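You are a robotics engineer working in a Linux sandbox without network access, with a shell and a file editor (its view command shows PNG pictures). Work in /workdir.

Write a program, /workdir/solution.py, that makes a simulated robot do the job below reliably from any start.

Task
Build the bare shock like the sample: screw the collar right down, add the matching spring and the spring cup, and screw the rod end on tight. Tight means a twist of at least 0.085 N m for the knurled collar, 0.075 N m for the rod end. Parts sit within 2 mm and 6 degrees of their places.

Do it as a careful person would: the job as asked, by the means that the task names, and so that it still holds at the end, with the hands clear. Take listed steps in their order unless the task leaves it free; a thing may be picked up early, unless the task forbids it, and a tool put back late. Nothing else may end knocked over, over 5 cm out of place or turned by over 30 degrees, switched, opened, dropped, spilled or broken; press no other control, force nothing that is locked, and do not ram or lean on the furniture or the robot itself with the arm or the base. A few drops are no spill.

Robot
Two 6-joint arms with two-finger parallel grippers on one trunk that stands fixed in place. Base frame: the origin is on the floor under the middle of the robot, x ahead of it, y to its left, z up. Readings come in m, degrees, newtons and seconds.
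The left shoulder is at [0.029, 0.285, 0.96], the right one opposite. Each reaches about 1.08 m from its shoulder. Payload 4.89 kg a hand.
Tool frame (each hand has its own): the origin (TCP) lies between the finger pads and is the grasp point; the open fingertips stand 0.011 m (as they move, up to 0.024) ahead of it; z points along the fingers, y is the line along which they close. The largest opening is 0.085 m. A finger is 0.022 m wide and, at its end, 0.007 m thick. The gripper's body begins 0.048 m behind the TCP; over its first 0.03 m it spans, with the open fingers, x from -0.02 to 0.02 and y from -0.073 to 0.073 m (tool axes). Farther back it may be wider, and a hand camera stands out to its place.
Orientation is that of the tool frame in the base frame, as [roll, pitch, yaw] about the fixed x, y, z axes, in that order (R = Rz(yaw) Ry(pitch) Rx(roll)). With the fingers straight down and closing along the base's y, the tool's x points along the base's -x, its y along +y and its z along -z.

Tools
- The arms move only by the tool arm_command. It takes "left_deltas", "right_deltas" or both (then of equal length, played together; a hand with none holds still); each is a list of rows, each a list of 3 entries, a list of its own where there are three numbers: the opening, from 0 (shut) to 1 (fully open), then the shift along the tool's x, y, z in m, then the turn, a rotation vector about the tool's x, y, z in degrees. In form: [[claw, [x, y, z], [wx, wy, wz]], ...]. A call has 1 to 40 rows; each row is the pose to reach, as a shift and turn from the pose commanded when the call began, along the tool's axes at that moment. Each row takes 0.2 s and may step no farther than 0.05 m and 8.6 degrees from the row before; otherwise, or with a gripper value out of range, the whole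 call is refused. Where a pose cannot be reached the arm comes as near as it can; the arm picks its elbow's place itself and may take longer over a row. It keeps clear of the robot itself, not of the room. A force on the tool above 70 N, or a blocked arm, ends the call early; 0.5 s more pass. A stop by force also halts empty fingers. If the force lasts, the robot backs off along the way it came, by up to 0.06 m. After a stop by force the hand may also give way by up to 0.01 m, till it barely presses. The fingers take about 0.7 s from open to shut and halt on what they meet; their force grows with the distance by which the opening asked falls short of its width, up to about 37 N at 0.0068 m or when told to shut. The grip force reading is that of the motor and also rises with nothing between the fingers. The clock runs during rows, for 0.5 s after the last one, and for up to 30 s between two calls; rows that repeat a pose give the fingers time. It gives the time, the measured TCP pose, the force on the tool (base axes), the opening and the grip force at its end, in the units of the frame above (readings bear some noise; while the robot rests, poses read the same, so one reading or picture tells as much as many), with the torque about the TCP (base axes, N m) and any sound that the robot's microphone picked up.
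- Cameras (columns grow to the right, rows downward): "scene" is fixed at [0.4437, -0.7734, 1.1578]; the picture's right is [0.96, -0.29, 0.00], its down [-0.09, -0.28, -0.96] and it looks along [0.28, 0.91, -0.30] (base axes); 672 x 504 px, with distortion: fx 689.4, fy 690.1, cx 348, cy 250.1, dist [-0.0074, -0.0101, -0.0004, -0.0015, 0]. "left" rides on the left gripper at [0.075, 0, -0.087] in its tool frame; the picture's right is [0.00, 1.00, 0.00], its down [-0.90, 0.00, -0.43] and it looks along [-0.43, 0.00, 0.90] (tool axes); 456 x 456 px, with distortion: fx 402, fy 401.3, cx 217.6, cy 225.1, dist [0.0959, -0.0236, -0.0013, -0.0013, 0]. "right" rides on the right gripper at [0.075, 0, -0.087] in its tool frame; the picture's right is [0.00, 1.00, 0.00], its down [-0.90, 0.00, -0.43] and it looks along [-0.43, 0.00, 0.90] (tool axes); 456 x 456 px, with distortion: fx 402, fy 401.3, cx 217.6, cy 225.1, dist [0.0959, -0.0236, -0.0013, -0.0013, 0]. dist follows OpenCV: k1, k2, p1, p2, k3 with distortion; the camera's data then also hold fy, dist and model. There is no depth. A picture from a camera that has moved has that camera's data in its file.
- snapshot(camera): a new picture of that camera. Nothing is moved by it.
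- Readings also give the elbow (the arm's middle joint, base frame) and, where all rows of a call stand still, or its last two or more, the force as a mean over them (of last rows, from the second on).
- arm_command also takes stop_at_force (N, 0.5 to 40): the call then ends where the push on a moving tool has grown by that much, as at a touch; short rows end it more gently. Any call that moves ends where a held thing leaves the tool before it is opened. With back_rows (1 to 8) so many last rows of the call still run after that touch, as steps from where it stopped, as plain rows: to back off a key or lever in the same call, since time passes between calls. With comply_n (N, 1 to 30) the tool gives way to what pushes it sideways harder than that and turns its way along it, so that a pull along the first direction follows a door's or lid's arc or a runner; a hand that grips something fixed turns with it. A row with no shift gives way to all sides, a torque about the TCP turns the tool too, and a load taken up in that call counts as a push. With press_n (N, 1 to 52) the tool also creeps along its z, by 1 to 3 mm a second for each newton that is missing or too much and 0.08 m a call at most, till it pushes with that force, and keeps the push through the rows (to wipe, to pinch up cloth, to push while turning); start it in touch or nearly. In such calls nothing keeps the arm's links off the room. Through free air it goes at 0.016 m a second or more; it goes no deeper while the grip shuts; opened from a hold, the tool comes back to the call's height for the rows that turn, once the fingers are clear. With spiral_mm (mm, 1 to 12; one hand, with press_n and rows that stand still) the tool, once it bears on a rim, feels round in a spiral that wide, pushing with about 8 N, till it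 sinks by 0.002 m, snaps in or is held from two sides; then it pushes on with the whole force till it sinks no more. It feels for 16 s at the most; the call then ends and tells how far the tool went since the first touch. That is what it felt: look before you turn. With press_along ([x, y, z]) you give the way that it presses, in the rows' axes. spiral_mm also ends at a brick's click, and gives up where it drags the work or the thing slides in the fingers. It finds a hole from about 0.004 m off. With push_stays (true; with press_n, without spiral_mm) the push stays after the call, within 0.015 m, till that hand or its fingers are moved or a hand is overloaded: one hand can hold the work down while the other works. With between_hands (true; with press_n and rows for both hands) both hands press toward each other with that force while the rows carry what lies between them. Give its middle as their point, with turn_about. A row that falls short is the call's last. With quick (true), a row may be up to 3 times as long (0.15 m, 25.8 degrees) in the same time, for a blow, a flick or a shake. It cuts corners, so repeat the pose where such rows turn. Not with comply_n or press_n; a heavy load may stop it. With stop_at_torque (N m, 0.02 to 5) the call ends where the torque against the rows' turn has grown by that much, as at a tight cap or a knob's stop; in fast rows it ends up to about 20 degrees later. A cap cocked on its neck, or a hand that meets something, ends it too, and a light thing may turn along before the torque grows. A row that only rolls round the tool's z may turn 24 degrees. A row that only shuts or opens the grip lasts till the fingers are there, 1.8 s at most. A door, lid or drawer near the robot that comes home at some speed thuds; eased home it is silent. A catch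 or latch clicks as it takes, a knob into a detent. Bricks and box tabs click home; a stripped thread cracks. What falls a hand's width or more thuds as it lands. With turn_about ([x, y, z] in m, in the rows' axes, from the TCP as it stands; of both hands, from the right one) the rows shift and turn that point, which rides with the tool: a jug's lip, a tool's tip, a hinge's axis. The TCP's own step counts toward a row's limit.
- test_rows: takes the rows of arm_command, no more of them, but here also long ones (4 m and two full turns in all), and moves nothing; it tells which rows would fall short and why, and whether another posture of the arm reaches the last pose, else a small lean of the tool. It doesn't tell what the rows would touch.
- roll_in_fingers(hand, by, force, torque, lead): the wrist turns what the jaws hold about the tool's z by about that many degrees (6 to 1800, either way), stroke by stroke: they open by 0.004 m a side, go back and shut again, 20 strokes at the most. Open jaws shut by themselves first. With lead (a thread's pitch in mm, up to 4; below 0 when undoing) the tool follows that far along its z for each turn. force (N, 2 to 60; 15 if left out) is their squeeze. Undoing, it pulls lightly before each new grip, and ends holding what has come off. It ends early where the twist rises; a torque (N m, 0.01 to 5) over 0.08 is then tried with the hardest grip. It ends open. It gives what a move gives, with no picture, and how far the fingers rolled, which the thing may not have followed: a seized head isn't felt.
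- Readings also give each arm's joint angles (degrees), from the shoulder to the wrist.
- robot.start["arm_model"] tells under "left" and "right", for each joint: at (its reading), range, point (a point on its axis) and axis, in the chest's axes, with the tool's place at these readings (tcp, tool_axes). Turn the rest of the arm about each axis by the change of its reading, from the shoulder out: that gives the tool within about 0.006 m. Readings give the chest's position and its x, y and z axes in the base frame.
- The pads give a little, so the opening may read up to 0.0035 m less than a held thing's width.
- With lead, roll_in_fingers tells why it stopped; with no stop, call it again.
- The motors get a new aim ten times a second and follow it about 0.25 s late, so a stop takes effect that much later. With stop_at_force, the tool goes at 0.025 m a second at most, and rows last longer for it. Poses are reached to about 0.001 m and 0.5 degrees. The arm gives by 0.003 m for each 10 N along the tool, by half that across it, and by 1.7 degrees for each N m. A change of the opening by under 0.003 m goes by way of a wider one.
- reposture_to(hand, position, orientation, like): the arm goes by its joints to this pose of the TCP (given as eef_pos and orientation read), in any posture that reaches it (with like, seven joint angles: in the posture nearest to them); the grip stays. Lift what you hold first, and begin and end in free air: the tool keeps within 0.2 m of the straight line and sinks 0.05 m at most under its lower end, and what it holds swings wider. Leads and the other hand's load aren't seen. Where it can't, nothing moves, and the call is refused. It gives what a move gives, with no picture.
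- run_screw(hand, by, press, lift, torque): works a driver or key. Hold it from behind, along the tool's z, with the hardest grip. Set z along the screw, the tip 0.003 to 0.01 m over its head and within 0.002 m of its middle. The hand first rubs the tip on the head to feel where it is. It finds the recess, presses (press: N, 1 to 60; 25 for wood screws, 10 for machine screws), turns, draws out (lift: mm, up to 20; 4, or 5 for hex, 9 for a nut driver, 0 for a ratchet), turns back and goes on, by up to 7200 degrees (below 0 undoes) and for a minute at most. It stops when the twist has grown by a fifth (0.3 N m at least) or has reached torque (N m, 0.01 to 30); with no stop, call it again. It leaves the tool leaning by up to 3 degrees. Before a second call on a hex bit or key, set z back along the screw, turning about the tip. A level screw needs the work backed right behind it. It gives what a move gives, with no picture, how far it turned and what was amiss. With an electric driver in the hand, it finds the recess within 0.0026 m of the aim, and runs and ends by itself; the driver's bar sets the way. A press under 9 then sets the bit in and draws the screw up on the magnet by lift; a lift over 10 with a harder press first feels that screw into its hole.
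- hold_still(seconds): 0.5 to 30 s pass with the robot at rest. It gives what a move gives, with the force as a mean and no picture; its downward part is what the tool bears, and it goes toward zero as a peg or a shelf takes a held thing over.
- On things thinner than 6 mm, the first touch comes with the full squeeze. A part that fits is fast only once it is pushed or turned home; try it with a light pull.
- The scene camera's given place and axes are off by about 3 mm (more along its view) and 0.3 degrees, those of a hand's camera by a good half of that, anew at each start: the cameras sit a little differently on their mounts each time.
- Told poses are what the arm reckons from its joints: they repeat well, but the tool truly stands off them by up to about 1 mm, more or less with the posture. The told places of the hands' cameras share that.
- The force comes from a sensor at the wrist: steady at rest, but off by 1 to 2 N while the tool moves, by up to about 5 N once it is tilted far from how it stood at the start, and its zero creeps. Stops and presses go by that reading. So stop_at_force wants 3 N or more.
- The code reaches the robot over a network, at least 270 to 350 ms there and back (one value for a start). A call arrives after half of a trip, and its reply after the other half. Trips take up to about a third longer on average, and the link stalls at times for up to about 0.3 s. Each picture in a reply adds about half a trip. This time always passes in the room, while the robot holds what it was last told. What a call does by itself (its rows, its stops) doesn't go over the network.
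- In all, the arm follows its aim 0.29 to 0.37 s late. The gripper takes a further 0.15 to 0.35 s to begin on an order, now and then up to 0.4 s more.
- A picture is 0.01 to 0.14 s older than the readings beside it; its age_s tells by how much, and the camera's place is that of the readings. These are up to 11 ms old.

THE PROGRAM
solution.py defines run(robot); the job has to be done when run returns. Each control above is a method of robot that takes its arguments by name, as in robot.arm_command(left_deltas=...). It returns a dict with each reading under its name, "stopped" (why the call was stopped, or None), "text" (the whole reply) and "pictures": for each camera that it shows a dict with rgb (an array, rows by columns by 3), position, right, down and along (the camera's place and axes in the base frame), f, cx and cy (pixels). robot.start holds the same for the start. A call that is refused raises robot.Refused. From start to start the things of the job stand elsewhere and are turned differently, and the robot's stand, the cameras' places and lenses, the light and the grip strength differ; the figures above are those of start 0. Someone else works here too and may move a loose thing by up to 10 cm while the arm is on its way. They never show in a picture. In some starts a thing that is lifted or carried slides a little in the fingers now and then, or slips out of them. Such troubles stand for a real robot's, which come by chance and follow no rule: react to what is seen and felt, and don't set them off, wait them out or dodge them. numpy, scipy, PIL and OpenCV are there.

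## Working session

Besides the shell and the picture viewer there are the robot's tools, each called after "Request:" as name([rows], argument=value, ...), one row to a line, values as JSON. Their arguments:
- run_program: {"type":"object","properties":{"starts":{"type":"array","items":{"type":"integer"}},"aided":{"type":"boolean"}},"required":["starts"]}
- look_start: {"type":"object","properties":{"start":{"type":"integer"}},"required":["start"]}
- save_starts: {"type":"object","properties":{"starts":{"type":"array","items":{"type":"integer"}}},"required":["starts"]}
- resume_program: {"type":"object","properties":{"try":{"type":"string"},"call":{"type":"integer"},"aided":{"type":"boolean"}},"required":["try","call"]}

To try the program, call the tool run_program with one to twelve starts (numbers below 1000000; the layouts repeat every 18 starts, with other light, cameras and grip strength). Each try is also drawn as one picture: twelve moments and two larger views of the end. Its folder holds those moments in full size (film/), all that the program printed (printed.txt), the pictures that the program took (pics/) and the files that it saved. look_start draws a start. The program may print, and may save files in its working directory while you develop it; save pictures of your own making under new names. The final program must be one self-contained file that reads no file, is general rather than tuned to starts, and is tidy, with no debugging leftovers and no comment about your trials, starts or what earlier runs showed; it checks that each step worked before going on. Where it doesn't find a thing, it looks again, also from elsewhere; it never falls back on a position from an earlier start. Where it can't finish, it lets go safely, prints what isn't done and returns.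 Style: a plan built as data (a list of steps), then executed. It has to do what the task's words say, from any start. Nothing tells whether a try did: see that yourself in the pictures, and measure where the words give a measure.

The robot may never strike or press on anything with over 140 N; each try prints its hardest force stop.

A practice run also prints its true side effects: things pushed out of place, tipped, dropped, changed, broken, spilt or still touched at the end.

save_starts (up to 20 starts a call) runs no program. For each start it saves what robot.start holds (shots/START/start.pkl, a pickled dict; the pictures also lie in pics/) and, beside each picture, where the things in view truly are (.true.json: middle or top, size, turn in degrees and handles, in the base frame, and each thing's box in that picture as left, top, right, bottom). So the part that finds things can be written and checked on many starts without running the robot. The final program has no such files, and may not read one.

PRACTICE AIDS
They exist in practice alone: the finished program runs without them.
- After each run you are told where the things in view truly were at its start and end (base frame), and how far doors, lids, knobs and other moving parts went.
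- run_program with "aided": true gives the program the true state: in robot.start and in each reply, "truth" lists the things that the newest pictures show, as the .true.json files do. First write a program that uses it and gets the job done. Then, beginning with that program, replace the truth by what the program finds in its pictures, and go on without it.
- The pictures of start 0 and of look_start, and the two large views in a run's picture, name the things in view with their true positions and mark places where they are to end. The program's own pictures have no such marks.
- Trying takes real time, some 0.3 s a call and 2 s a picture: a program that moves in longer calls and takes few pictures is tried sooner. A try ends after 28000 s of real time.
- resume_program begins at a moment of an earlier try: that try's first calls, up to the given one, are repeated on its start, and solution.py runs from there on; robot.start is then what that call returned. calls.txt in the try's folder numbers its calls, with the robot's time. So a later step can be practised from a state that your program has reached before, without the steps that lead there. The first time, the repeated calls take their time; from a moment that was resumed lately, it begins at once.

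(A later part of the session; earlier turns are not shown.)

```bash
cd /workdir/dev; ls; cat mk.sh; wc -l p_*.py; cat p_head.py p_hand.py
```

```text
cam.py
crop.py
d1.py
dimf.py
dims.py
dump.py
e1.py
e2.py
e3.py
e4.py
e5.py
e6.py
e7.py
e8.py
e9.py
ev.py
kin.py
lib0.py
mk.sh
mont.py
mounts.pkl
old_task.py.txt
p_bench.py
p_d1.py
p_debug.py
p_drop.py
p_find.py
p_fit.py
p_hand.py
p_head.py
p_shapes.py
p_task.py
p_view.py
pics.py
rep.py
replay.py
slips.py
sub.py
tr.sh
vt.py
#!/bin/bash
# mk.sh [debug] [extra...] : build /workdir/solution.py from the pieces
cd /workdir/dev; cat p_head.py p_hand.py p_view.py p_fit.py p_shapes.py p_find.py p_bench.py p_task.py > ../solution.py
for x in "$@"; do cat p_$x.py >> ../solution.py; done
python3 -m py_compile ../solution.py && wc -l ../solution.py; rm -rf ../__pycache__
  115 p_bench.py
    1 p_d1.py
   51 p_debug.py
   35 p_drop.py
  161 p_find.py
  176 p_fit.py
  178 p_hand.py
   41 p_head.py
   29 p_shapes.py
  448 p_task.py
   86 p_view.py
 1321 total
"""Build the bare shock like the sample: collar, matching spring, spring cup, rod end."""
from collections import namedtuple
from contextlib import suppress
from dataclasses import dataclass
from itertools import combinations_with_replacement, takewhile

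import cv2
import numpy as np
from scipy import ndimage
from scipy.optimize import least_squares
from scipy.spatial.transform import Rotation

UP = np.array([0.0, 0.0, 1.0])


class Trouble(Exception):
    """A step did not work out."""


def unit(vector):
    vector = np.asarray(vector, float)
    return vector / np.linalg.norm(vector, axis=-1, keepdims=True)


def turned(axis, degrees):
    return Rotation.from_rotvec(unit(axis) * np.radians(degrees)).as_matrix()


def level(degrees):
    """The horizontal unit vector with this bearing."""
    return np.array([np.cos(np.radians(degrees)), np.sin(np.radians(degrees)), 0.0])


def wrap(degrees, period=360.0):
    return (degrees + period / 2) % period - period / 2


def at_height(point, z):
    return np.array([point[0], point[1], z])


# ---------------------------------------------------------------- the hands

FULL_OPENING = 0.085
TIP = 0.024             # the nearly shut fingertips stand this far ahead of the TCP
PAD = 0.011             # half the width of a finger
LEANS = range(0, 31, 2)
WRIST_RANGE = 160.0     # the roll that is used to either side of the wrist's middle


class Pose(namedtuple("Pose", "tips heading lean")):
    """The point between the fingertips, the bearing that the camera faces, and the fingers' lean that way."""

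    @property
    def axes(self):
        return turned(UP, self.heading) @ turned([0, 1, 0], -self.lean) @ np.diag([-1.0, 1.0, -1.0])

    @property
    def tcp(self):
        return self.tips - TIP * self.axes[:, 2]

    def shifted(self, by):
        return self._replace(tips=self.tips + by)

    def at(self, z):
        return self._replace(tips=at_height(self.tips, z))


def between(start, end, step=0.03, turn=8.0):
    """Poses in even steps from one pose to another, the last included."""
    swing, tilt = end.heading - start.heading, end.lean - start.lean
    count = max(1, int(np.ceil(max(np.linalg.norm(end.tips - start.tips) / step, np.hypot(swing, tilt) / turn))))
    return [Pose(start.tips + (end.tips - start.tips) * s, start.heading + swing * s, start.lean + tilt * s)
            for s in np.arange(1, count + 1) / count]


class Hand:
    """One arm with its gripper and camera, moved by absolute poses."""

    def __init__(self, robot, side):
        self.robot, self.side, self.reading = robot, side, robot.start
        model = robot.start["arm_model"][side]
        points, across = np.array(model["point"]), np.array(model["axis"][1])
        self.base = points[0] + robot.start["chest position"]
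        self.offset = (points[5] - points[0]) @ across
        self.span = sum(np.linalg.norm(np.cross(points[b] - points[a], across)) for a, b in ((1, 3), (3, 4)))
        tool = np.array(model["tool_axes"][2])
        self.tool_length = (model["tcp"] - points[5]) @ tool
        self.wrist_link = np.linalg.norm(np.cross(points[6] - points[5], tool))
        self.opening = min(self.width, FULL_OPENING)
        picture = robot.start["pictures"][side]
        left, _, right = np.linalg.svd([picture["right"], picture["down"], picture["along"]])
        self.mount = ((picture["position"] - self.read("eef_pos")) @ self.axes, left @ right @ self.axes)
        self.pose = Pose(np.zeros(3), 0.0, 0.0)
        self.take_measured()
        self.rest = Pose(self.base * [0, 0.7, 1] + [0.55, 0, 0.04], 0.0, 0.0)

    def read(self, name):
        return np.array(self.reading[f"{self.side}_{name}"], float)

    @property
    def width(self):
        return float(self.read("grip_width"))

    @property
    def axes(self):
        return Rotation.from_euler("xyz", self.read("orientation"), degrees=True).as_matrix()

    @property
    def tips(self):
        return self.read("eef_pos") + TIP * self.axes[:, 2]

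    @property
    def twist(self):
        """The torque that resists a clockwise turn; taken about the tool's z, it is free of the force's drift."""
        return -float(self.read("ft_torque") @ self.axes[:, 2] / -self.axes[2, 2])

    def azimuth(self, pose):
        """The bearing of the plane in which the arm bends."""
        wrist = pose.tcp - self.tool_length * pose.axes[:, 2] - self.base
        return np.degrees(np.arctan2(wrist[1], wrist[0]) - np.arcsin(self.offset / np.hypot(*wrist[:2])))

    def slack(self, pose):
        """How far the arm is from being stretched out in this pose."""
        tool, azimuth = pose.axes[:, 2], self.azimuth(pose)
        if abs(pose.heading - azimuth) > WRIST_RANGE + 5:
            return -1.0
        forearm_end = (pose.tcp - self.tool_length * tool
                       - self.wrist_link * unit(np.cross(tool, level(azimuth + 90))))
        return self.span - np.sqrt(np.sum((forearm_end - self.base) ** 2) - self.offset ** 2)

    def outward(self, point):
        """The heading that points straight away from the arm's base."""
        return float(np.degrees(np.arctan2(point[1] - self.base[1], point[0] - self.base[0])))

    def take_measured(self):
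        axes = self.axes
        heading = self.pose.heading + wrap(np.degrees(np.arctan2(-axes[0, 1], axes[1, 1])) - self.pose.heading)
        self.pose = Pose(self.tips, heading, float(np.degrees(np.arctan2(-axes[2, 0], -axes[2, 2]))))
        self.aim = (self.read("eef_pos"), axes)

    def play(self, rows, free=False, **options):
        """Run rows of (opening, pose); returns why they were stopped, if they were."""
        for first in range(0, len(rows), 40):
            place, axes = self.aim
            batch = rows[first:first + 40]
            deltas = [[float(np.clip(opening / FULL_OPENING, 0, 1)), (axes.T @ (pose.tcp - place)).tolist(),
                       np.degrees(Rotation.from_matrix(axes.T @ pose.axes).as_rotvec()).tolist()]
                      for opening, pose in batch]
            self.reading = self.robot.arm_command(**{f"{self.side}_deltas": deltas}, **options)
            self.opening, self.pose = batch[-1]
            self.aim = (self.pose.tcp, self.pose.axes)
            if self.reading["stopped"] or "press_n" in options:
                self.take_measured()
                return self.reading["stopped"]
        if free:
            self.correct_aim()
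        return None

    def correct_aim(self):
        """In free air the measured pose tells what is being commanded, which a stop leaves uncertain."""
        place, axes = self.aim
        shift = self.read("eef_pos") - place
        turn = Rotation.from_matrix(self.axes @ axes.T).as_rotvec()
        if np.linalg.norm(shift) < 0.008:
            gain = 1.0 if np.linalg.norm(shift) > 0.0012 or np.linalg.norm(turn) > 0.01 else 0.5
            self.aim = (place + gain * shift, Rotation.from_rotvec(gain * turn).as_matrix() @ axes)

    def path(self, poses, step=0.03):
        path, last = [], self.pose
        for pose in poses:
            rolls = np.allclose(pose.tips, last.tips) and pose.lean == last.lean == 0 and abs(pose.heading - last.heading) > 30
            path += [last] + between(last, pose, step, 22.0) if rolls else between(last, pose, step, 7.5)
            last = pose
        return path

    def route(self, goal):
        """Poses that lead to a goal: straight, or by way of a place where the wrist is free to turn."""
        if all(self.slack(pose) > 0 for pose in self.path([goal])):
            return [goal]
        near = at_height(self.base + 0.75 * level(self.outward(goal.tips)), goal.tips[2])
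        return [Pose(near, self.pose.heading, 0), Pose(near, goal.heading, 0), goal]

    def move(self, *poses, opening=None, step=0.03, free=True):
        """Go through the poses, where nothing should be in the way."""
        opening = self.opening if opening is None else opening
        stopped = self.play([(opening, pose) for pose in self.path(poses, step) + [poses[-1]]], free)
        if stopped:
            raise Trouble(f"the {self.side} hand was stopped: {stopped}")

    def feel(self, pose, force, step=0.005):
        """Go toward a pose until something pushes back; returns whether something did."""
        return bool(self.play([(self.opening, row) for row in self.path([pose], step) + [pose]], stop_at_force=force))

    def grip(self, opening):
        self.play([(opening, self.pose)])

    @property
    def grips_something(self):
        return self.width > self.opening + 0.002

    def release(self):
        if self.grips_something:
            self.grip(self.width + 0.009)

    def reaches(self, pose):
        return self.slack(pose) > 0.008

    def least_lean(self, tips, heading=None):
        """The pose at this point that is the most upright within reach, if there is one."""
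        heading = self.outward(tips) if heading is None else heading
        return next((pose for pose in (Pose(tips, heading, lean) for lean in LEANS) if self.reaches(pose)), None)

    def snapshot(self):
        return self.robot.snapshot(camera=self.side)["pictures"][self.side]

    def look(self, picture=None):
        return View(picture or self.snapshot(), self.mount, self.read("eef_pos"), self.axes, self.width)
```

```bash
cd /workdir/dev; cat p_bench.py
```

```text
# ---------------------------------------------------------------- what is known of the bench

USUAL_TABLE = 0.74      # where the search for the table's height begins
CELL = 0.004


def block(xs, ys, zs, step):
    """Points that fill a box, given its limits along x, y and z."""
    lines = [np.linspace(low, high, int(np.ceil(abs(high - low) / step)) + 1) for low, high in (xs, ys, zs)]
    return np.stack(np.meshgrid(*lines), axis=-1).reshape(-1, 3)


def gripper_points(opening):
    """Points on the gripper and its camera, in the tool's axes from the fingertips."""
    half = opening / 2
    side = np.vstack([block((-PAD, PAD), (half, half + 0.0075), (0, -0.008), 0.008),
                      block((-PAD, PAD), (half + 0.007, half + 0.014), (-0.01, -0.03), 0.011),
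                      block((-0.018, 0.018), (half, half + 0.03), (-0.04, -0.04), 0.012),
                      block((-0.02, 0.02), (half + 0.02, 0.07), (-0.055, -0.1), 0.023)])
    return np.vstack([side, side * [1, -1, 1], rings((0.04, -0.1), (0.045, -0.15), (0.05, -0.2))[::3],
                      block((-0.06, 0.1), (-0.025, 0.025), (-0.1, -0.125), 0.027)])


class Bench:
    """The table's height, both stands, the loose parts, and a map of where the table is bare."""

    def __init__(self):
        self.table = USUAL_TABLE
        self.stand = self.sample = None
        self.loose, self.first_places, self.fitted = {}, {}, []
        self.cells = np.stack(np.meshgrid(np.arange(0.4, 1.2, CELL), np.arange(-0.5, 0.5, CELL), [0.0]), axis=-1)[:, :, 0]
        self.covered, self.bare = np.zeros((2, *self.cells.shape[:2]), bool)

    def stands(self):
        return [stand for stand in (self.stand, self.sample) if stand is not None]

    def floor(self, place):
        """The height of what a thing at this place rests on."""
        over = any(PLATE.depth(at_height((place - stand.place) @ turned(UP, stand.yaw), 0.01)) > 0 for stand in self.stands())
        return self.table + PLATE.top * over

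    def on_stand(self, stand, points):
        return at_height(stand.place, self.table) + points @ turned(UP, stand.yaw).T

    def shock_hull(self, stand):
        done = stand is self.sample or ROD_END in self.fitted
        return self.on_stand(stand, rings((0.021, PLATE.top), (0.021, 0.027), (0.014, 0.084), (0.008, 0.09 + 0.018 * done)))

    def note_stands(self, view):
        for stand, tint in find_stands(view, self.table, 0.005 if self.stand is None else 0.0001):
            if tint is not None and self.sample is None:
                self.sample, SPRING.tint = stand, tint
            elif tint is None and self.stand is None or self.sample and np.linalg.norm(stand.place - self.sample.place) > 0.06:
                self.stand, self.table = stand, stand.place[2]

    def note_parts(self, view):
        """Take in where a picture shows loose parts and bare table; returns the parts that it shows."""
        for stand in self.stands():
            view.clear &= ~view.filled(self.shock_hull(stand))
        shown = []
        for part in PARTS:
            if part in self.fitted or part is SPRING and part.tint is None:
                continue
            sightings = find_cup(view, self.table, self.floor) if part is CUP else find_by_outline(view, part, self.floor)
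            known = self.loose.get(part)
            best = min((sighting._replace(misfit=sighting.misfit * (0.6 if part.unmoved(known, sighting) else 1))
                        for sighting in sightings), key=lambda sighting: sighting.misfit, default=None)
            if known and view.shows(part.hull_at(known)).all():
                del self.loose[part]
            if best and best.misfit < 1 and (part not in self.loose or best.misfit < known.misfit + 0.25):
                self.loose[part] = best
                self.first_places.setdefault(part, best.place)
                shown.append(part)
        for part, sighting in self.loose.items():
            view.clear &= ~ndimage.binary_dilation(view.filled(part.hull_at(sighting)), iterations=4)
        for stand in self.stands():
            view.clear &= ~view.filled(self.on_stand(stand, block((-0.034, 0.034), (-0.047, 0.047), (0, 0.02), 1)))
        cells = self.cells + UP * self.table
        tones = view.sample(view.tone * (np.linalg.norm(view.tint, axis=2) < 0.17), view.project(cells))
        seen = view.shows(cells) & (np.linalg.norm(cells - view.eye, axis=2) < 0.4)
        self.covered |= seen & (tones < 0.4)
        self.bare |= seen & (tones > 0.65)
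        return shown

    def spots(self):
        """Places that are surely on the table: where the parts first stood, and halfway between those."""
        pairs = combinations_with_replacement(self.first_places.values(), 2)
        return [at_height((one + other) / 2, self.table) for one, other in pairs]

    def obstacles(self, near, apart_from=None):
        """The top points of what stands near a place. Thin things of unknown kind count as low, bulky ones as tall."""
        covered = self.covered & ~self.bare
        for part, sighting in self.loose.items():
            covered &= np.linalg.norm((self.cells - sighting.place)[..., :2], axis=2) > 0.004 + part.width / 2
        bulky = ndimage.binary_opening(covered, np.ones((10, 10)))
        rim = covered & ~ndimage.binary_erosion(bulky)
        points = [(self.cells + UP * (self.table + np.where(bulky, 0.11, 0.035))[..., None])[rim]]
        points += [part.hull_at(sighting) for part, sighting in self.loose.items() if part is not apart_from]
        for stand in self.stands():
            points.append(self.on_stand(stand, block((-0.032, 0.032), (-0.045, 0.045), (PLATE.top,) * 2, CELL)))
            if stand is not apart_from:
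                points.append(self.shock_hull(stand))
        points = np.vstack(points)
        return points[np.linalg.norm((points - near)[:, :2], axis=1) < 0.25]


def clearance(pose, opening, obstacles):
    """How near the hand comes to the obstacles on its way straight down to a pose."""
    points = pose.tips + gripper_points(opening) @ pose.axes.T
    points = points[points[:, 2] < obstacles[:, 2].max(initial=0) + 0.02]
    gaps = (points[:, None] - obstacles).astype(np.float32)
    gaps[..., 2] = np.maximum(gaps[..., 2], 0)
    return float(np.sqrt(np.sum(gaps ** 2, axis=2).min(initial=0.02 ** 2)))
```

```bash
cd /workdir/dev; cat p_task.py
```

```text
# ---------------------------------------------------------------- the work

CARRY = 0.13            # the fingertips' height over the table on the way: above both shocks
NEAR = 0.055            # their height for a close look at a loose part
PRESS = 0.0035          # the arm is aimed this much lower while it screws, which keeps the stand from turning along
LOOKOUTS = [(0.77, 0.12, 0), (0.77, -0.07, 0), (0.70, 0.27, 0), (0.70, -0.20, 0), (0.66, 0.03, 0),
            (0.82, 0.17, -50), (0.82, -0.12, 60), (0.74, 0.05, -75), (0.74, -0.03, 75)]      # x, y, heading

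# A part that has fallen over is taken at one lean, with the fingertips so far ahead of its middle, and let go at another.
Righting = namedtuple("Righting", "take_lean ahead leave_lean")
RIGHTING = {"lying": Righting(30, -0.0015, -60), "upturned": Righting(48, 0.0075, -68)}

Hold = namedtuple("Hold", "part foot origin")       # foot: from the fingertips, with the heading taken as zero


def rights(sighting, lean):
    """Whether a grasp at this lean is one that rights a fallen part."""
    return sighting.rest in RIGHTING and lean == RIGHTING[sighting.rest].take_lean


class Builder:
    """Does the steps of the plan with whichever hand suits each of them."""

    def __init__(self, robot):
        self.robot, self.bench = robot, Bench()
        self.hands = [Hand(robot, "left"), Hand(robot, "right")]
        self.hand = self.hold = None
        self.tables = {}            # the table's height as each hand's camera measures it
        self.failed = []            # poses that were of no use, each with the turn that leads to a like one
        self.brought = set()        # the parts that have been carried toward the shock
        self.turns = {}             # how far each part has been screwed on
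        self.last_heading = 0.0     # with which the newest part on the shock was let go

    # ---- getting about

    def height(self, above):
        return self.bench.table + above

    def rise(self):
        hand = self.hand
        if hand.pose.tips[2] < self.height(CARRY) - 0.003:
            hand.move(hand.pose.at(self.height(CARRY)), step=0.02)

    def descend(self, pose):
        """Go down among things, ready to stop at a touch."""
        if self.hand.feel(pose, 6) and self.hand.tips[2] > pose.tips[2] + 0.002:
            self.failed.append((pose, 180))
            raise Trouble("the hand met something on its way down")

    def park(self):
        if self.hand:
            self.rise()
            hand, back = self.hand, self.hand.pose.tips - [0.12, 0, 0]
            self.hand = None
            hand.move(*hand.route(Pose(at_height(back, max(back[2], self.height(0.2))), hand.outward(back), 10.0)),
                      hand.rest, step=0.04)

    def travel(self, hand, goal, opening=None):
        """Bring a hand to a pose over the work, with the other hand out of its way."""
        if hand is self.hand:
            self.rise()
        else:
            self.park()
            self.hand = hand
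            self.bench.table = self.tables.get(hand, self.bench.table)
            front = at_height(goal.tips - [0.12, 0, 0], max(goal.tips[2], self.height(0.2)))
            hand.move(Pose(front, hand.outward(front), 10.0), opening=opening, step=0.04)
        hand.move(*hand.route(goal), opening=opening)

    # ---- looking

    def calibrate_cameras(self):
        for hand in self.hands:
            pictures = [self.robot.start["pictures"][hand.side]] if hand.width > FULL_OPENING - 0.001 else []
            hand.move(hand.rest, opening=FULL_OPENING, step=0.04)
            mount, share = calibrate(hand.mount, pictures + [hand.snapshot()])
            if share < 0.6:
                raise Trouble(f"the {hand.side} camera does not show its fingers clearly")
            hand.mount = mount

    def search(self, found, first=()):
        """Look down from one place after another until found() says so."""
        for x, y, heading in [*first, *LOOKOUTS]:
            if found():
                return
            tips = np.array([x, y, self.height(0.22)])
            hand = max(self.hands, key=lambda hand: hand.slack(Pose(tips, heading, 0)) + 0.04 * (hand is self.hand))
            pose = hand.least_lean(tips, heading)
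            if pose:
                self.travel(hand, pose, opening=FULL_OPENING)
                view = hand.look()
                self.bench.note_stands(view)
                self.bench.note_parts(view)
        if not found():
            raise Trouble("not everything that is needed can be seen")

    def survey(self):
        bench = self.bench
        self.search(lambda: bench.stand and bench.sample and all(part in bench.loose for part in PARTS))

    def refit_stand(self, view):
        bench, first = self.bench, self.hand not in self.tables
        guess = bench.stand._replace(place=at_height(bench.stand.place, bench.table))
        fits = (fit_stand(view, guess._replace(yaw=guess.yaw + turn), solids_of(bench.fitted), 0.003 if first else 0.0001)
                for turn in (0, -6, -12, 6, -18, -24, -30, -36))
        stand = next((stand for stand, share in fits if share > 0.62), None)
        if stand:
            bench.stand = stand
            bench.table = self.tables.setdefault(self.hand, stand.place[2])
        return stand is not None

    def look_at_stand(self, hand, lean=None, opening=None):
        """Hover over the shock and measure where it is; returns the picture."""
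        for _ in range(3):
            tips = at_height(self.bench.stand.place, self.height(CARRY))
            pose = hand.least_lean(tips) if lean is None else Pose(tips, hand.outward(tips), lean)
            if pose is None or hand.slack(pose) < 0:
                raise Trouble(f"the shock is out of the {hand.side} hand's reach")
            self.travel(hand, pose, opening=opening)
            view = hand.look()
            if self.hold:
                view.clear &= ~ndimage.binary_dilation(view.filled(self.held_foot() + self.hold.part.hull), iterations=3)
            if self.refit_stand(view):
                if np.hypot(*(self.bench.stand.place - tips)[:2]) < 0.008:
                    return view
            elif self.hold:
                raise Trouble("the stand is not where it was")
            else:
                old = self.bench.stand
                self.search(lambda: self.bench.stand is not old, [(old.place[0] - 0.08, old.place[1], 0)])
        raise Trouble("the stand cannot be measured")

    def shock_shows(self, feet):
        """Whether the shock, seen from one side or another, bears these parts with their feet at these heights."""
        hand = self.hand or self.hands[0]
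        for swing in (0, 35, -35):
            place = self.bench.stand.place
            heading = hand.outward(place) + swing
            pose = Pose(at_height(place - 0.04 * level(heading), self.height(CARRY)), heading, 26)
            if hand.reaches(pose):
                self.travel(hand, pose, opening=0.06)
                view = hand.look()
                self.refit_stand(view)
                if all(sits_at(view, part, at_height(self.bench.stand.place, self.height(z))) for part, z in feet.items()):
                    return True
        return False

    def look_at_part(self, part):
        """Find a loose part and see it from close by, with the hand ready to take it; returns the grasp."""
        bench = self.bench
        for _ in range(6):
            self.search(lambda: part in bench.loose)
            hand, grasp = self.choose_grasp(part)
            if hand not in self.tables:
                bench.note_parts(self.look_at_stand(hand, opening=0.06))
                continue
            before = bench.loose[part]
            above = grasp.at(self.height(CARRY))
            if before.rest == "upright":
                self.travel(hand, above, opening=part.width + 0.011)
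                self.descend(grasp.at(before.place[2] + NEAR))
            else:
                self.travel(hand, hand.least_lean(above.tips, above.heading) or above, opening=part.width + 0.011)
            if part in bench.note_parts(hand.look()):
                now = bench.loose[part]
                if part.unmoved(before, now):
                    return grasp.shifted(now.place - before.place)._replace(heading=grasp.heading + part.turn_between(before, now))
            else:
                bench.loose.pop(part, None)
                self.failed.append((grasp, 360))
                x, y = before.place[:2]
                self.search(lambda: part in bench.loose, [(x - 0.02, y, hand.outward(before.place))])
        raise Trouble(f"the {part.name} does not stay where it is seen")

    # ---- taking parts and setting them down

    def grasps(self, part, hand):
        """The headings and leans with which a hand can take a part, each with a measure of its drawbacks."""
        sighting = self.bench.loose[part]
        above, outward = at_height(sighting.place, self.height(CARRY)), hand.outward(sighting.place)
        if sighting.rest != "upright":
            lying, lean = sighting.rest == "lying", RIGHTING[sighting.rest].take_lean
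            for turn in (0, 180) if lying else range(0, 360, 15):
                heading = outward + wrap(sighting.yaw + turn - outward)
                if turn == 180 or part is not ROD_END:
                    yield heading, lean, 0.02 * abs(heading - outward)
                steepest = hand.least_lean(above, heading)
                if steepest and steepest.lean < lean:
                    yield heading, steepest.lean, 8 + 0.3 * steepest.lean
            return
        at_shock = hand.least_lean(at_height(self.bench.stand.place, above[2]))
        swings = [(swing, 0) for swing in range(-150, 151, 15)]
        if part is ROD_END:
            swings = [(wrap(sighting.yaw - outward, 180) + turn + skew, abs(skew) / 8 + 4 * (turn % 180 > 0))
                      for turn in range(-180, 181, 90) for skew in (-12, 0, 12)]
        for swing, drawback in swings:
            steepest = hand.least_lean(above, outward + swing)
            if steepest and at_shock:
                lean = max(steepest.lean, at_shock.lean)
                yield steepest.heading, lean, drawback + 0.3 * lean + 0.015 * abs(swing)

    def suits(self, hand, pose):
        """Whether a hand can go down to a pose. With a steep lean its wrist comes low, so it must trail off the table."""
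        trails = abs(pose.lean) <= 30 or level(pose.heading)[0] * np.sign(pose.lean) > 0.85
        return trails and hand.reaches(pose) and hand.reaches(pose.at(self.height(CARRY)))

    def merit(self, pose, opening, obstacles):
        """How well a pose keeps clear of things, and of the poses that were of no use."""
        tried = sum(np.hypot(*(pose.tips - other.tips)[:2]) < 0.02 and abs(wrap(pose.heading - other.heading, period)) < 35
                    for other, period in self.failed)
        return np.interp(clearance(pose, opening, obstacles), [0, 0.008, 0.02], [0, 15, 19]) - 15 * tried

    def choose_grasp(self, part):
        sighting = self.bench.loose[part]
        obstacles, options = self.bench.obstacles(sighting.place, part), []
        for hand in self.hands:
            for heading, lean, drawback in self.grasps(part, hand):
                lowest = 0.001 + PAD * np.sin(np.radians(lean))
                pose = Pose(sighting.place + UP * max(lowest, part.hold * (sighting.rest == "upright")), heading, lean)
                if rights(sighting, lean):
                    pose = pose.shifted(RIGHTING[sighting.rest].ahead * level(heading))
                if self.suits(hand, pose):
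                    merit = self.merit(pose, part.width + 0.011, obstacles) - drawback + 1.5 * (hand is self.hand)
                    options.append((merit, hand, pose))
        if not options:
            raise Trouble(f"the {part.name} is out of reach")
        return max(options, key=lambda option: option[0])[1:]

    def choose_landing(self, part, sighting, grasp):
        """Where to set down a fallen part: on its foot, or else as it lay, but so that it can be righted next."""
        hand, options = self.hand, []
        lean, above, turn = grasp.lean, grasp.tips[2] - sighting.place[2], sighting.yaw - grasp.heading
        if rights(sighting, lean):
            lean, above, turn = RIGHTING[sighting.rest].leave_lean, 0.02 if part is CUP else part.height / 2 + 0.0015, 0
        for spot in self.bench.spots():
            obstacles = self.bench.obstacles(spot)
            room = np.hypot(*(obstacles - spot)[:, :2].T).min(initial=0.05)
            for swing in range(-160, 161, 10):
                pose = Pose(spot + UP * above, hand.outward(spot) + swing, lean)
                if abs(wrap(pose.heading + turn)) >= 140 and self.suits(hand, pose):
                    options.append((self.merit(pose, part.width + 0.011, obstacles) + 500 * room, pose))
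        if not options:
            raise Trouble(f"there is no place to set the {part.name} down")
        return max(options, key=lambda option: option[0])[1]

    def held_foot(self):
        return self.hand.tips + turned(UP, self.hand.pose.heading) @ self.hold.foot

    def check_grip(self, part):
        if not self.hand.grips_something or self.hand.width > part.width + 0.0045:
            self.hold = None
            raise Trouble(f"the {part.name} is not between the fingers")

    def set_down(self, pose):
        hand = self.hand
        self.travel(hand, pose.at(self.height(CARRY)))
        hand.feel(pose.shifted(-UP * 0.003), 4)
        self.check_grip(self.hold.part)
        if hand.tips[2] > pose.tips[2] + 0.012:
            self.failed.append((pose, 180))
            raise Trouble("the hand met something on its way down")
        hand.move(hand.pose.shifted(UP * 0.001), free=False)
        self.hold = None
        hand.release()
        self.rise()

    def take(self, part):
        """Get a part into the fingers upright; one that has fallen over is first set on its foot."""
        for _ in range(5):
            grasp = self.look_at_part(part)
            hand, sighting = self.hand, self.bench.loose[part]
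            hand.move(grasp.at(hand.pose.tips[2]))
            self.descend(grasp)
            hand.grip(part.grip)
            del self.bench.loose[part]
            self.check_grip(part)
            self.hold = Hold(part, turned(UP, -hand.pose.heading) @ (sighting.place - hand.tips) * [1, 0, 1], grasp)
            if sighting.rest == "upright":
                return
            landing = self.choose_landing(part, sighting, grasp)
            self.set_down(landing)
            x, y = landing.tips[:2]
            self.search(lambda: part in self.bench.loose, [(x - 0.02, y, 0)])
        raise Trouble(f"the {part.name} does not stay on its foot")

    # ---- putting parts on

    def bears(self, part, foot):
        """Look whether the shock bears a part at this height, over the parts before it, and note the answer."""
        below = PARTS[:PARTS.index(part)]
        self.bench.fitted = below + [part]
        if not self.shock_shows({**{other: other.home for other in below}, part: foot}):
            self.bench.fitted = below
        return part in self.bench.fitted

    def put_on(self, part):
        if part in self.brought and self.bears(part, part.seat):
            return
        self.take(part)
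        self.brought.add(part)
        self.turns.pop(part, None)
        hand = self.hand
        self.look_at_stand(hand, self.hold.origin.lean)
        self.check_grip(part)
        axis = self.bench.stand.place

        def with_foot_at(z):
            return hand.pose._replace(tips=at_height(axis, self.height(z)) - (self.held_foot() - hand.tips))

        def push_home():
            hand.feel(with_foot_at(part.seat - 0.004), 8, step=0.002)
            self.check_grip(part)
            return self.held_foot()[2] < self.height(part.seat + 0.0015)

        for _ in range(3):
            hand.move(with_foot_at(part.entry + 0.012), with_foot_at(part.entry + 0.006), step=0.012)
            if np.hypot(*(self.held_foot() - axis)[:2]) < 0.0004:
                break
        if not push_home():
            hand.play([(hand.opening, hand.pose)] * 4, press_n=5, spiral_mm=3, press_along=(hand.axes.T @ -UP).tolist())
            if not push_home():
                raise Trouble(f"the {part.name} does not go on")
        self.hold, self.last_heading = None, hand.pose.heading
        hand.release()
        if not self.bears(part, part.seat):
            raise Trouble(f"the {part.name} is not seen on the shock")

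    # ---- screwing

    def stroke(self, hand, tips, opening):
        """The lean, and the first and last heading, of the longest clockwise stroke round the shock's axis."""
        obstacles = self.bench.obstacles(tips, self.bench.stand)
        obstacles, outward = obstacles[obstacles[:, 2] > self.height(0.03)], hand.outward(tips)

        def limit(lean, way):
            poses = (Pose(tips, outward + swing * way, lean) for swing in range(5, 180, 5))
            free = takewhile(lambda pose: hand.reaches(pose) and clearance(pose, opening, obstacles) > 0.004, poses)
            return outward + 5 * way * len(list(free))

        for lean in (0, 8, 12, 16, 20, 24, 28):
            if hand.reaches(Pose(tips, outward, lean)):
                first, last = limit(lean, 1), limit(lean, -1)
                spare = (first - last + 0.1) % 90
                if first - last > 89:
                    return lean, first - spare / 2, last + spare / 2
        return None

    def turn_part(self, part, last, twists):
        """Turn the gripped part on to a heading, in ever smaller steps toward its seat; returns whether it is tight."""
        hand, thread = self.hand, part.thread
        while hand.pose.heading > last + 1:
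            angle = hand.pose.heading - last
            if max(twists[-2:], default=0) > 0.06:
                angle = min(angle, thread.nudge)
            else:
                angle = min(angle, max(thread.step, 360 * (thread.turns - 0.75 - self.turns[part])))
            hand.move(hand.pose._replace(heading=hand.pose.heading - angle), free=False)
            self.turns[part] += angle / 360
            twists.append(hand.twist)
            loaded = sum(twist > 0.07 for twist in twists[-30:])
            if len(twists) > 2 and np.mean(twists[-3:]) > thread.tight + (0.055 if loaded < 10 else 0.03):
                return True
            if loaded > 20 or self.turns[part] > thread.turns + 3:
                raise Trouble(f"the {part.name} turns without getting tight")
        return False

    def screw(self, part):
        bench, thread, gap = self.bench, part.thread, part.width + 0.01
        if part in self.turns:
            self.put_on(part)
        self.turns.setdefault(part, 0.0)

        def tips():
            foot = max(part.home, part.seat - thread.pitch * self.turns[part])
            return at_height(bench.stand.place, self.height(foot + thread.hold))

        strokes = {hand: self.stroke(hand, tips(), gap) for hand in self.hands}
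        hand = min(self.hands, key=lambda hand: strokes[hand][0] - (hand is self.hand) if strokes[hand] else 99)
        if strokes[hand] is None:
            raise Trouble("neither hand can turn round the shock")
        lean, first, last = strokes[hand]
        self.look_at_stand(hand, opening=gap)
        start = Pose(tips(), first - (first - self.last_heading) % 90, lean)
        self.travel(hand, start.at(self.height(CARRY)))
        self.descend(start)
        twists, tight = [], False
        while not tight:
            hand.move(start)
            hand.grip(part.grip)
            self.check_grip(part)
            hand.move(start.shifted(-UP * PRESS), free=False)
            tight = self.turn_part(part, last, twists)
            self.last_heading = hand.pose.heading
            hand.move(hand.pose._replace(tips=tips()), free=False)
            hand.grip(gap)
            start = Pose(tips(), first, lean)
        if not self.bears(part, part.home):
            raise Trouble(f"the {part.name} is not seen right down")

    # ---- ending

    def let_go(self):
        """Put back whatever is held and raise the hand."""
        hand = self.hand
        if hand is None:
            return
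        hand.take_measured()
        if self.hold and hand.grips_something:
            self.set_down(self.hold.origin)
        self.hold = None
        hand.release()
        self.rise()


Step = namedtuple("Step", "what action arguments")

PLAN = [
    Step("set up the cameras", Builder.calibrate_cameras, ()),
    Step("find the stand, the sample and the parts", Builder.survey, ()),
    Step("put the collar on", Builder.put_on, (COLLAR,)),
    Step("screw the collar right down", Builder.screw, (COLLAR,)),
    Step("put the matching spring on", Builder.put_on, (SPRING,)),
    Step("put the spring cup on", Builder.put_on, (CUP,)),
    Step("put the rod end on", Builder.put_on, (ROD_END,)),
    Step("screw the rod end tight", Builder.screw, (ROD_END,)),
]
TRIES = 5


def carry_out(builder, step):
    for _ in range(TRIES):
        try:
            step.action(builder, *step.arguments)
            return True
        except (Trouble, builder.robot.Refused) as trouble:
            print(f"{step.what}: {trouble}")
            with suppress(Trouble, builder.robot.Refused):
                builder.let_go()
    return False


def run(robot):
    builder = Builder(robot)
    done = len(list(takewhile(lambda step: carry_out(builder, step), PLAN)))
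    with suppress(Trouble, robot.Refused):
        builder.park()
    print("Not done: " + "; ".join(step.what for step in PLAN[done:]) if done < len(PLAN) else "The shock is built.")
```

```bash
cd /workdir/dev; cat p_view.py p_fit.py p_shapes.py
```

```text
# ---------------------------------------------------------------- pictures

class View:
    """A hand camera's picture, balanced so that the table is white, with the camera's place."""

    def __init__(self, picture, mount, tcp=np.zeros(3), tool=np.eye(3), width=None):
        self.tcp, self.tool = tcp, tool
        self.eye, self.axes = tcp + tool @ mount[0], mount[1] @ tool.T
        self.focal = np.array([picture["f"], picture.get("fy", picture["f"])])
        self.middle = np.array([picture["cx"], picture["cy"]])
        self.distortion = np.array(picture.get("dist", np.zeros(5)), float)
        rgb = np.asarray(picture["rgb"], np.float32)
        grey = rgb.mean(axis=2)
        low, high = np.percentile(grey, [70, 92])
        self.colour = cv2.GaussianBlur(rgb / np.median(rgb[(grey >= low) & (grey <= high)], axis=0), (0, 0), 0.6)
        self.tone = self.colour.mean(axis=2)
        self.tint = (self.colour - self.tone[..., None]) / (self.tone[..., None] + 0.1)
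        self.clear = np.zeros(grey.shape, bool)
        self.clear[1:-1, 1:-1] = True
        if width is not None:
            self.hide_fingers(width)

    def project(self, points):
        local = (points - self.eye) @ self.axes.T
        flat = np.clip(local[..., :2] / np.maximum(local[..., 2:], 1e-3), -1.2, 1.2)
        k1, k2, p1, p2, k3 = self.distortion
        r = np.sum(flat ** 2, axis=-1, keepdims=True)
        skew = np.array([p2, p1])
        bent = flat * (1 + r * (k1 + r * (k2 + r * k3)) + 2 * flat @ skew[:, None]) + r * skew
        return bent * self.focal + self.middle

    def on_plane(self, pixel, z):
        flat = (np.asarray(pixel, float) - self.middle) / self.focal
        straight = cv2.undistortPoints(flat.reshape(1, 1, 2), np.eye(3), self.distortion).ravel()
        ray = np.append(straight, 1.0) @ self.axes
        return self.eye + ray * (z - self.eye[2]) / ray[2]

    def scale(self, point):
        """Pixels to the metre at a point."""
        return self.focal[0] / ((point - self.eye) @ self.axes[2])

    def filled(self, points):
        """The mask of the convex body round these points."""
        mask = np.zeros(self.tone.shape, np.uint8)
        cv2.fillConvexPoly(mask, cv2.convexHull(np.round(self.project(points)).astype(np.int32)), 1)
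        return mask > 0

    def hide_fingers(self, width):
        half, tip = width / 2, np.interp(width, [0.035, 0.06, FULL_OPENING], [TIP, 0.019, 0.011])
        finger = [(0.012, half - 0.001, tip), (0.012, half + 0.010, tip),
                  (0.015, half - 0.001, tip - 0.07), (0.016, half + 0.024, tip - 0.035)]
        link = [(0.016, half + 0.01, tip - 0.036), (0.02, 0.075, -0.022), (0.02, 0.075, -0.05), (0.02, half, -0.05)]
        for corners in (finger, link):
            for side in (-1, 1):
                body = np.array([(x * face, y * side, z) for x, y, z in corners for face in (-1, 1)])
                self.clear &= ~self.filled(self.tcp + body @ self.tool.T)

    @staticmethod
    def sample(image, pixels):
        grid = pixels.reshape(len(pixels), -1, 2).astype(np.float32)
        values = cv2.remap(image.astype(np.float32), grid[..., 0], grid[..., 1], cv2.INTER_LINEAR)
        return values.reshape(pixels.shape[:-1] + image.shape[2:])

    def shows(self, points):
        return self.sample(self.clear, self.project(points)) > 0.99

    def coloured(self, tint):
        """The mask of what has this tint; without a tint, of what is black."""
        if tint is None:
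            tone = self.tone / cv2.GaussianBlur(ndimage.grey_closing(self.tone, 61), (0, 0), 4)
            low, high = ndimage.minimum_filter(tone, 7), ndimage.maximum_filter(tone, 7)
            colourful = ndimage.binary_fill_holes(np.linalg.norm(self.tint, axis=2) > 0.3)
            return (tone < np.minimum(0.46, (low + high) / 2 + 0.04)) & (low < 0.4) & ~colourful
        along = self.tint @ unit(tint)
        return (along > 0.3) & (along > 0.85 * np.linalg.norm(self.tint, axis=2))

    def plan(self, z, cell):
        """The picture laid flat on a level plane: the cells' places, their tones, and which of them are seen."""
        height, width = self.tone.shape
        corners = np.array([self.on_plane((u, v), z) for u in (0, width) for v in (0, 0.8 * height)])
        low, high = np.maximum(corners.min(axis=0), self.eye - 0.3), np.minimum(corners.max(axis=0), self.eye + 0.3)
        x, y = np.meshgrid(np.arange(low[0], high[0], cell), np.arange(low[1], high[1], cell))
        places = np.stack([x, y, np.full(x.shape, z)], axis=-1)
        return places, self.sample(self.tone, self.project(places)), self.shows(places)


# ---------------------------------------------------------------- fitting shapes to pictures

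class Drum(namedtuple("Drum", "radius bottom top")):
    """An upright cylinder on the z axis."""

    def edges(self, eye):
        count = int(np.clip(self.radius * 4000, 16, 48))
        angles = np.arange(count) * 2 * np.pi / count
        out = np.stack([np.cos(angles), np.sin(angles), 0 * angles], axis=1)
        points = [out * self.radius + UP * z for z in (self.bottom, self.top)]
        ways = [np.cross(UP, out)] * 2
        heights = np.arange(self.bottom + 0.001, self.top - 0.0005, 0.001)[:, None]
        if np.hypot(*eye[:2]) > 2 * self.radius:
            for sign in (-1, 1):
                graze = np.arctan2(eye[1], eye[0]) + sign * np.arccos(self.radius / np.hypot(*eye[:2]))
                points.append(level(np.degrees(graze)) * self.radius + UP * heights)
                ways.append(UP + 0 * heights)
        return np.vstack(points), np.vstack(ways)

    def depth(self, points):
        """How deep points lie inside; below zero, how far outside."""
        z = points[..., 2]
        return np.minimum(self.radius - np.hypot(points[..., 0], points[..., 1]),
                          np.minimum(z - self.bottom, self.top - z))


class Slab(namedtuple("Slab", "front back half_width bottom top")):
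    """A box that lies across the x axis."""

    def edges(self, eye):
        corners = np.array([[self.front, -self.half_width, self.top], [self.front, self.half_width, self.top],
                            [self.back, self.half_width, self.top], [self.back, -self.half_width, self.top]])
        points, ways = [], []
        for start, end in zip(corners, np.roll(corners, 1, axis=0)):
            shares = np.linspace(0.08, 0.92, int(np.linalg.norm(end - start) / 0.002))[:, None]
            points.append(start + (end - start) * shares)
            ways.append(unit(end - start) + 0 * shares)
        return np.vstack(points), np.vstack(ways)

    def depth(self, points):
        x, y, z = np.moveaxis(points, -1, 0)
        return np.min([x - self.front, self.back - x, self.half_width - np.abs(y), z - self.bottom, self.top - z], axis=0)


class Wire(namedtuple("Wire", "lines")):
    """Straight edges that hide nothing."""

    def edges(self, eye):
        points = [np.linspace(start, end, 10) for start, end in self.lines]
        return np.vstack(points), np.vstack([unit(row[-1] - row[0]) + 0 * row for row in points])

    def depth(self, points):
        return np.full(points.shape[:-1], -1.0)


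def seen_edges(view, solids, place, axes):
    """Points on the solids' edges that the camera sees, in the solids' frame, and the edges' normals in the picture."""
    eye = (view.eye - place) @ axes
    points, ways = (np.vstack(parts) for parts in zip(*(solid.edges(eye) for solid in solids)))
    sight = points[:, None] + unit(eye - points)[:, None] * np.geomspace(0.0008, 0.11, 40)[:, None]
    seen = np.all([solid.depth(sight).max(axis=1) < 0.0001 for solid in solids], axis=0)
    seen &= view.shows(place + points @ axes.T)
    points, ways = points[seen], ways[seen]
    along = view.project(place + (points + 0.0002 * ways) @ axes.T) - view.project(place + points @ axes.T)
    return points, unit(along[:, ::-1] * [1, -1] + 1e-12)


def nearest_edges(view, pixels, normals, reach):
    """For each pixel the clearest edge along its normal, and a weight for it."""
    offsets = np.arange(-reach - 1, reach + 1.01, 0.5)
    line = pixels[:, None] + normals[:, None] * offsets[:, None]
    beside = normals[:, None, ::-1] * [1, -1]
    tones = np.mean([view.sample(view.tone, line + beside * shift) for shift in (-1, 0, 1)], axis=0)
    slope = np.abs(tones[:, 2:] - tones[:, :-2])
    peaks = (slope[:, 1:-1] >= slope[:, :-2]) & (slope[:, 1:-1] > slope[:, 2:])
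    merit = peaks * np.sqrt(slope[:, 1:-1]) * np.exp(-0.5 * (offsets[2:-2] / reach) ** 2)
    best, rows = merit.argmax(axis=1), np.arange(len(pixels))
    before, peak, after = (slope[rows, best + k] for k in range(3))
    offset = offsets[best + 2] + 0.25 * (after - before) / np.maximum(2 * peak - before - after, 1e-6)
    found = peaks[rows, best]
    return pixels + normals * (offset * found)[:, None], found * np.clip(peak / 0.02 - 0.3, 0, 1)


def best_shift(views, solids, place, axes, shifts):
    """Of many shifts of the solids, the one that lays their edges on the clearest edges of the pictures."""
    merit = np.zeros(len(shifts))
    for view in views:
        points, normals = seen_edges(view, solids, place, axes)
        slopes = np.dstack(np.gradient(view.tone)[::-1])
        for point, normal in zip(place + points @ axes.T, normals):
            merit += np.sqrt(np.abs(view.sample(slopes, view.project(point + shifts)) @ normal))
    return shifts[merit.argmax()]


def lattice(reaches, steps):
    """All shifts within these reaches along x, y and z."""
    lines = [np.arange(-reach, reach + step / 2, step) for reach, step in zip(reaches, steps)]
    return np.stack(np.meshgrid(*lines), axis=-1).reshape(-1, 3)


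def fit_edges(views, solids, frame, start, spread, reaches=(5, 3, 2, 1.5)):
    """Fit solids to pictures. frame(values) gives their place and axes; spread is each value's uncertainty.

    Returns the values and the share of the edges that the pictures bear out."""
    values, start, spread = np.array(start, float), np.array(start, float), np.array(spread, float)

    def misses(values, matches):
        place, axes = frame(values)
        return np.concatenate([np.sum((view.project(place + points @ axes.T) - targets) * normals, axis=1)
                               for view, (points, normals, targets, _) in zip(views, matches)])

    for reach in reaches:
        place, axes = frame(values)
        matches = []
        for view in views:
            points, normals = seen_edges(view, solids, place, axes)
            if len(points) < 12:
                return values, 0.0
            matches.append((points, normals, *nearest_edges(view, view.project(place + points @ axes.T), normals, reach)))
        clarity = np.concatenate([match[3] for match in matches])
        for _ in range(4):
            miss = misses(values, matches)
            slopes = np.stack([misses(values + 0.01 * step, matches) - miss for step in np.diag(spread)], axis=1) / 0.01
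            weighted = slopes.T * clarity / (1 + (miss / (0.3 * reach)) ** 2)
            values -= spread * np.linalg.solve(weighted @ slopes + np.eye(len(values)),
                                               weighted @ miss + (values - start) / spread)
    return values, float(np.mean(clarity * (np.abs(misses(values, matches)) < 0.9)))


def level_matches(view, z, cell, shapes):
    """Where flat shapes, each given as edge points and directions, match the picture on a level plane.

    Returns (score, place, number of the shape), the best first."""
    places, tones, seen = view.plan(z, cell)
    slope = cv2.Sobel(tones, cv2.CV_32F, 1, 0) + 1j * cv2.Sobel(tones, cv2.CV_32F, 0, 1)
    field = slope ** 2 / (np.abs(slope) ** 2 + 0.12 ** 2) * ndimage.binary_erosion(seen)
    scores = []
    for points, ways in shapes:
        cells = np.round(points[:, :2] / cell).astype(int)
        reach = np.abs(cells).max()
        stencil = np.zeros((2 * reach + 1, 2 * reach + 1), complex)
        np.add.at(stencil, (cells[:, 1] + reach, cells[:, 0] + reach), -(ways[:, 0] + 1j * ways[:, 1]) ** 2 / len(cells))
        scores.append(sum(cv2.filter2D(side(field), -1, side(stencil), borderType=cv2.BORDER_CONSTANT)
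                          for side in (np.real, np.imag)))
    best, which = np.max(scores, axis=0), np.argmax(scores, axis=0)
    peaks = (best == ndimage.maximum_filter(best, 21)) & (best > 0.2)
    return sorted(zip(best[peaks], places[peaks], which[peaks]), key=lambda match: -match[0])


COMPASS = np.array([level(bearing)[:2] for bearing in range(0, 360, 10)])


def extents(pixels):
    """How far an outline reaches in each direction."""
    return np.max(pixels @ COMPASS.T, axis=0)


def fit_outline(view, outline, hull, z, yaws):
    """Lay a convex body, resting at height z, into an outline; returns its place, its yaw and the misfit in m."""
    target, middle = extents(outline), hull.mean(axis=0)
    place = at_height(view.on_plane(outline.mean(axis=0), z + middle[2]), z)

    def misses(values):
        points = at_height(values, z) + hull @ turned(UP, values[2]).T
        return np.append(extents(view.project(points)) + values[3] - target, 2.0 * (values[3] + 0.7))

    def shape_miss(yaw):
        miss = misses([*place[:2], yaw, -0.7])[:-1]
        return np.linalg.norm(miss - COMPASS @ (COMPASS.T @ miss) * 2 / len(COMPASS))

    fits = [least_squares(misses, [*place[:2], yaw, -0.7], x_scale=[0.001, 0.001, 10, 1], loss="soft_l1", max_nfev=15)
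            for yaw in sorted(yaws, key=shape_miss)[:3]]
    best = min(fits, key=lambda fit: fit.cost)
    return at_height(best.x, z), best.x[2], float(np.sqrt(np.mean(best.fun ** 2)) / view.scale(place))


# ---------------------------------------------------------------- the things of the job

def open_pads():
    """The edges of both finger pads that a hand's camera sees when the gripper is wide open, in the tool frame."""
    lines = np.array([[(11, 6.6, -6), (11, 6.6, -34)], [(11, 1.5, -6), (11, 1.5, -34)],
                      [(-11, 0, -7), (-11, 0, -35)], [(-6, 0, 0), (6, 0, 0)], [(11, 1.5, -3.5), (11, 5.5, -3.5)],
                      [(11, 2, -37.4), (11, 5.5, -37.4)]]) / 1000 + [0, 0.0427, 0.011]
    return Wire(np.vstack([lines, lines * [1, -1, 1]]))


def calibrate(mount, pictures):
    """Correct a camera's mount by where its pictures show the wide open fingers; also returns how well they fit."""
    views, (eye, axes) = [View(picture, mount) for picture in pictures], mount

    def frame(values):
        turn = Rotation.from_rotvec(values[3:]).as_matrix()
        return eye + values[:3] - turn @ eye, turn

    shift = best_shift(views, [open_pads()], np.zeros(3), np.eye(3), lattice([0.005, 0.005, 0.01], [0.0004, 0.0003, 0.0008]))
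    values, share = fit_edges(views, [open_pads()], frame, [*shift, 0, 0, 0], [0.003] * 6, (2, 1.5, 1.5))
    place, turn = frame(values)
    return ((eye - place) @ turn, axes @ turn), share


PLATE = Slab(-0.0313, 0.0313, 0.0446, 0.0, 0.0178)
LABEL = Slab(-0.0292, -0.0151, 0.0351, 0.0, 0.018)
SHOCK = [Slab(-0.0115, 0.0115, 0.0159, 0.0178, 0.0265), Drum(0.0115, 0.0273, 0.0346), Drum(0.0074, 0.0346, 0.0644),
         Drum(0.005, 0.0685, 0.0688), Drum(0.002, 0.0688, 0.0885)]
```

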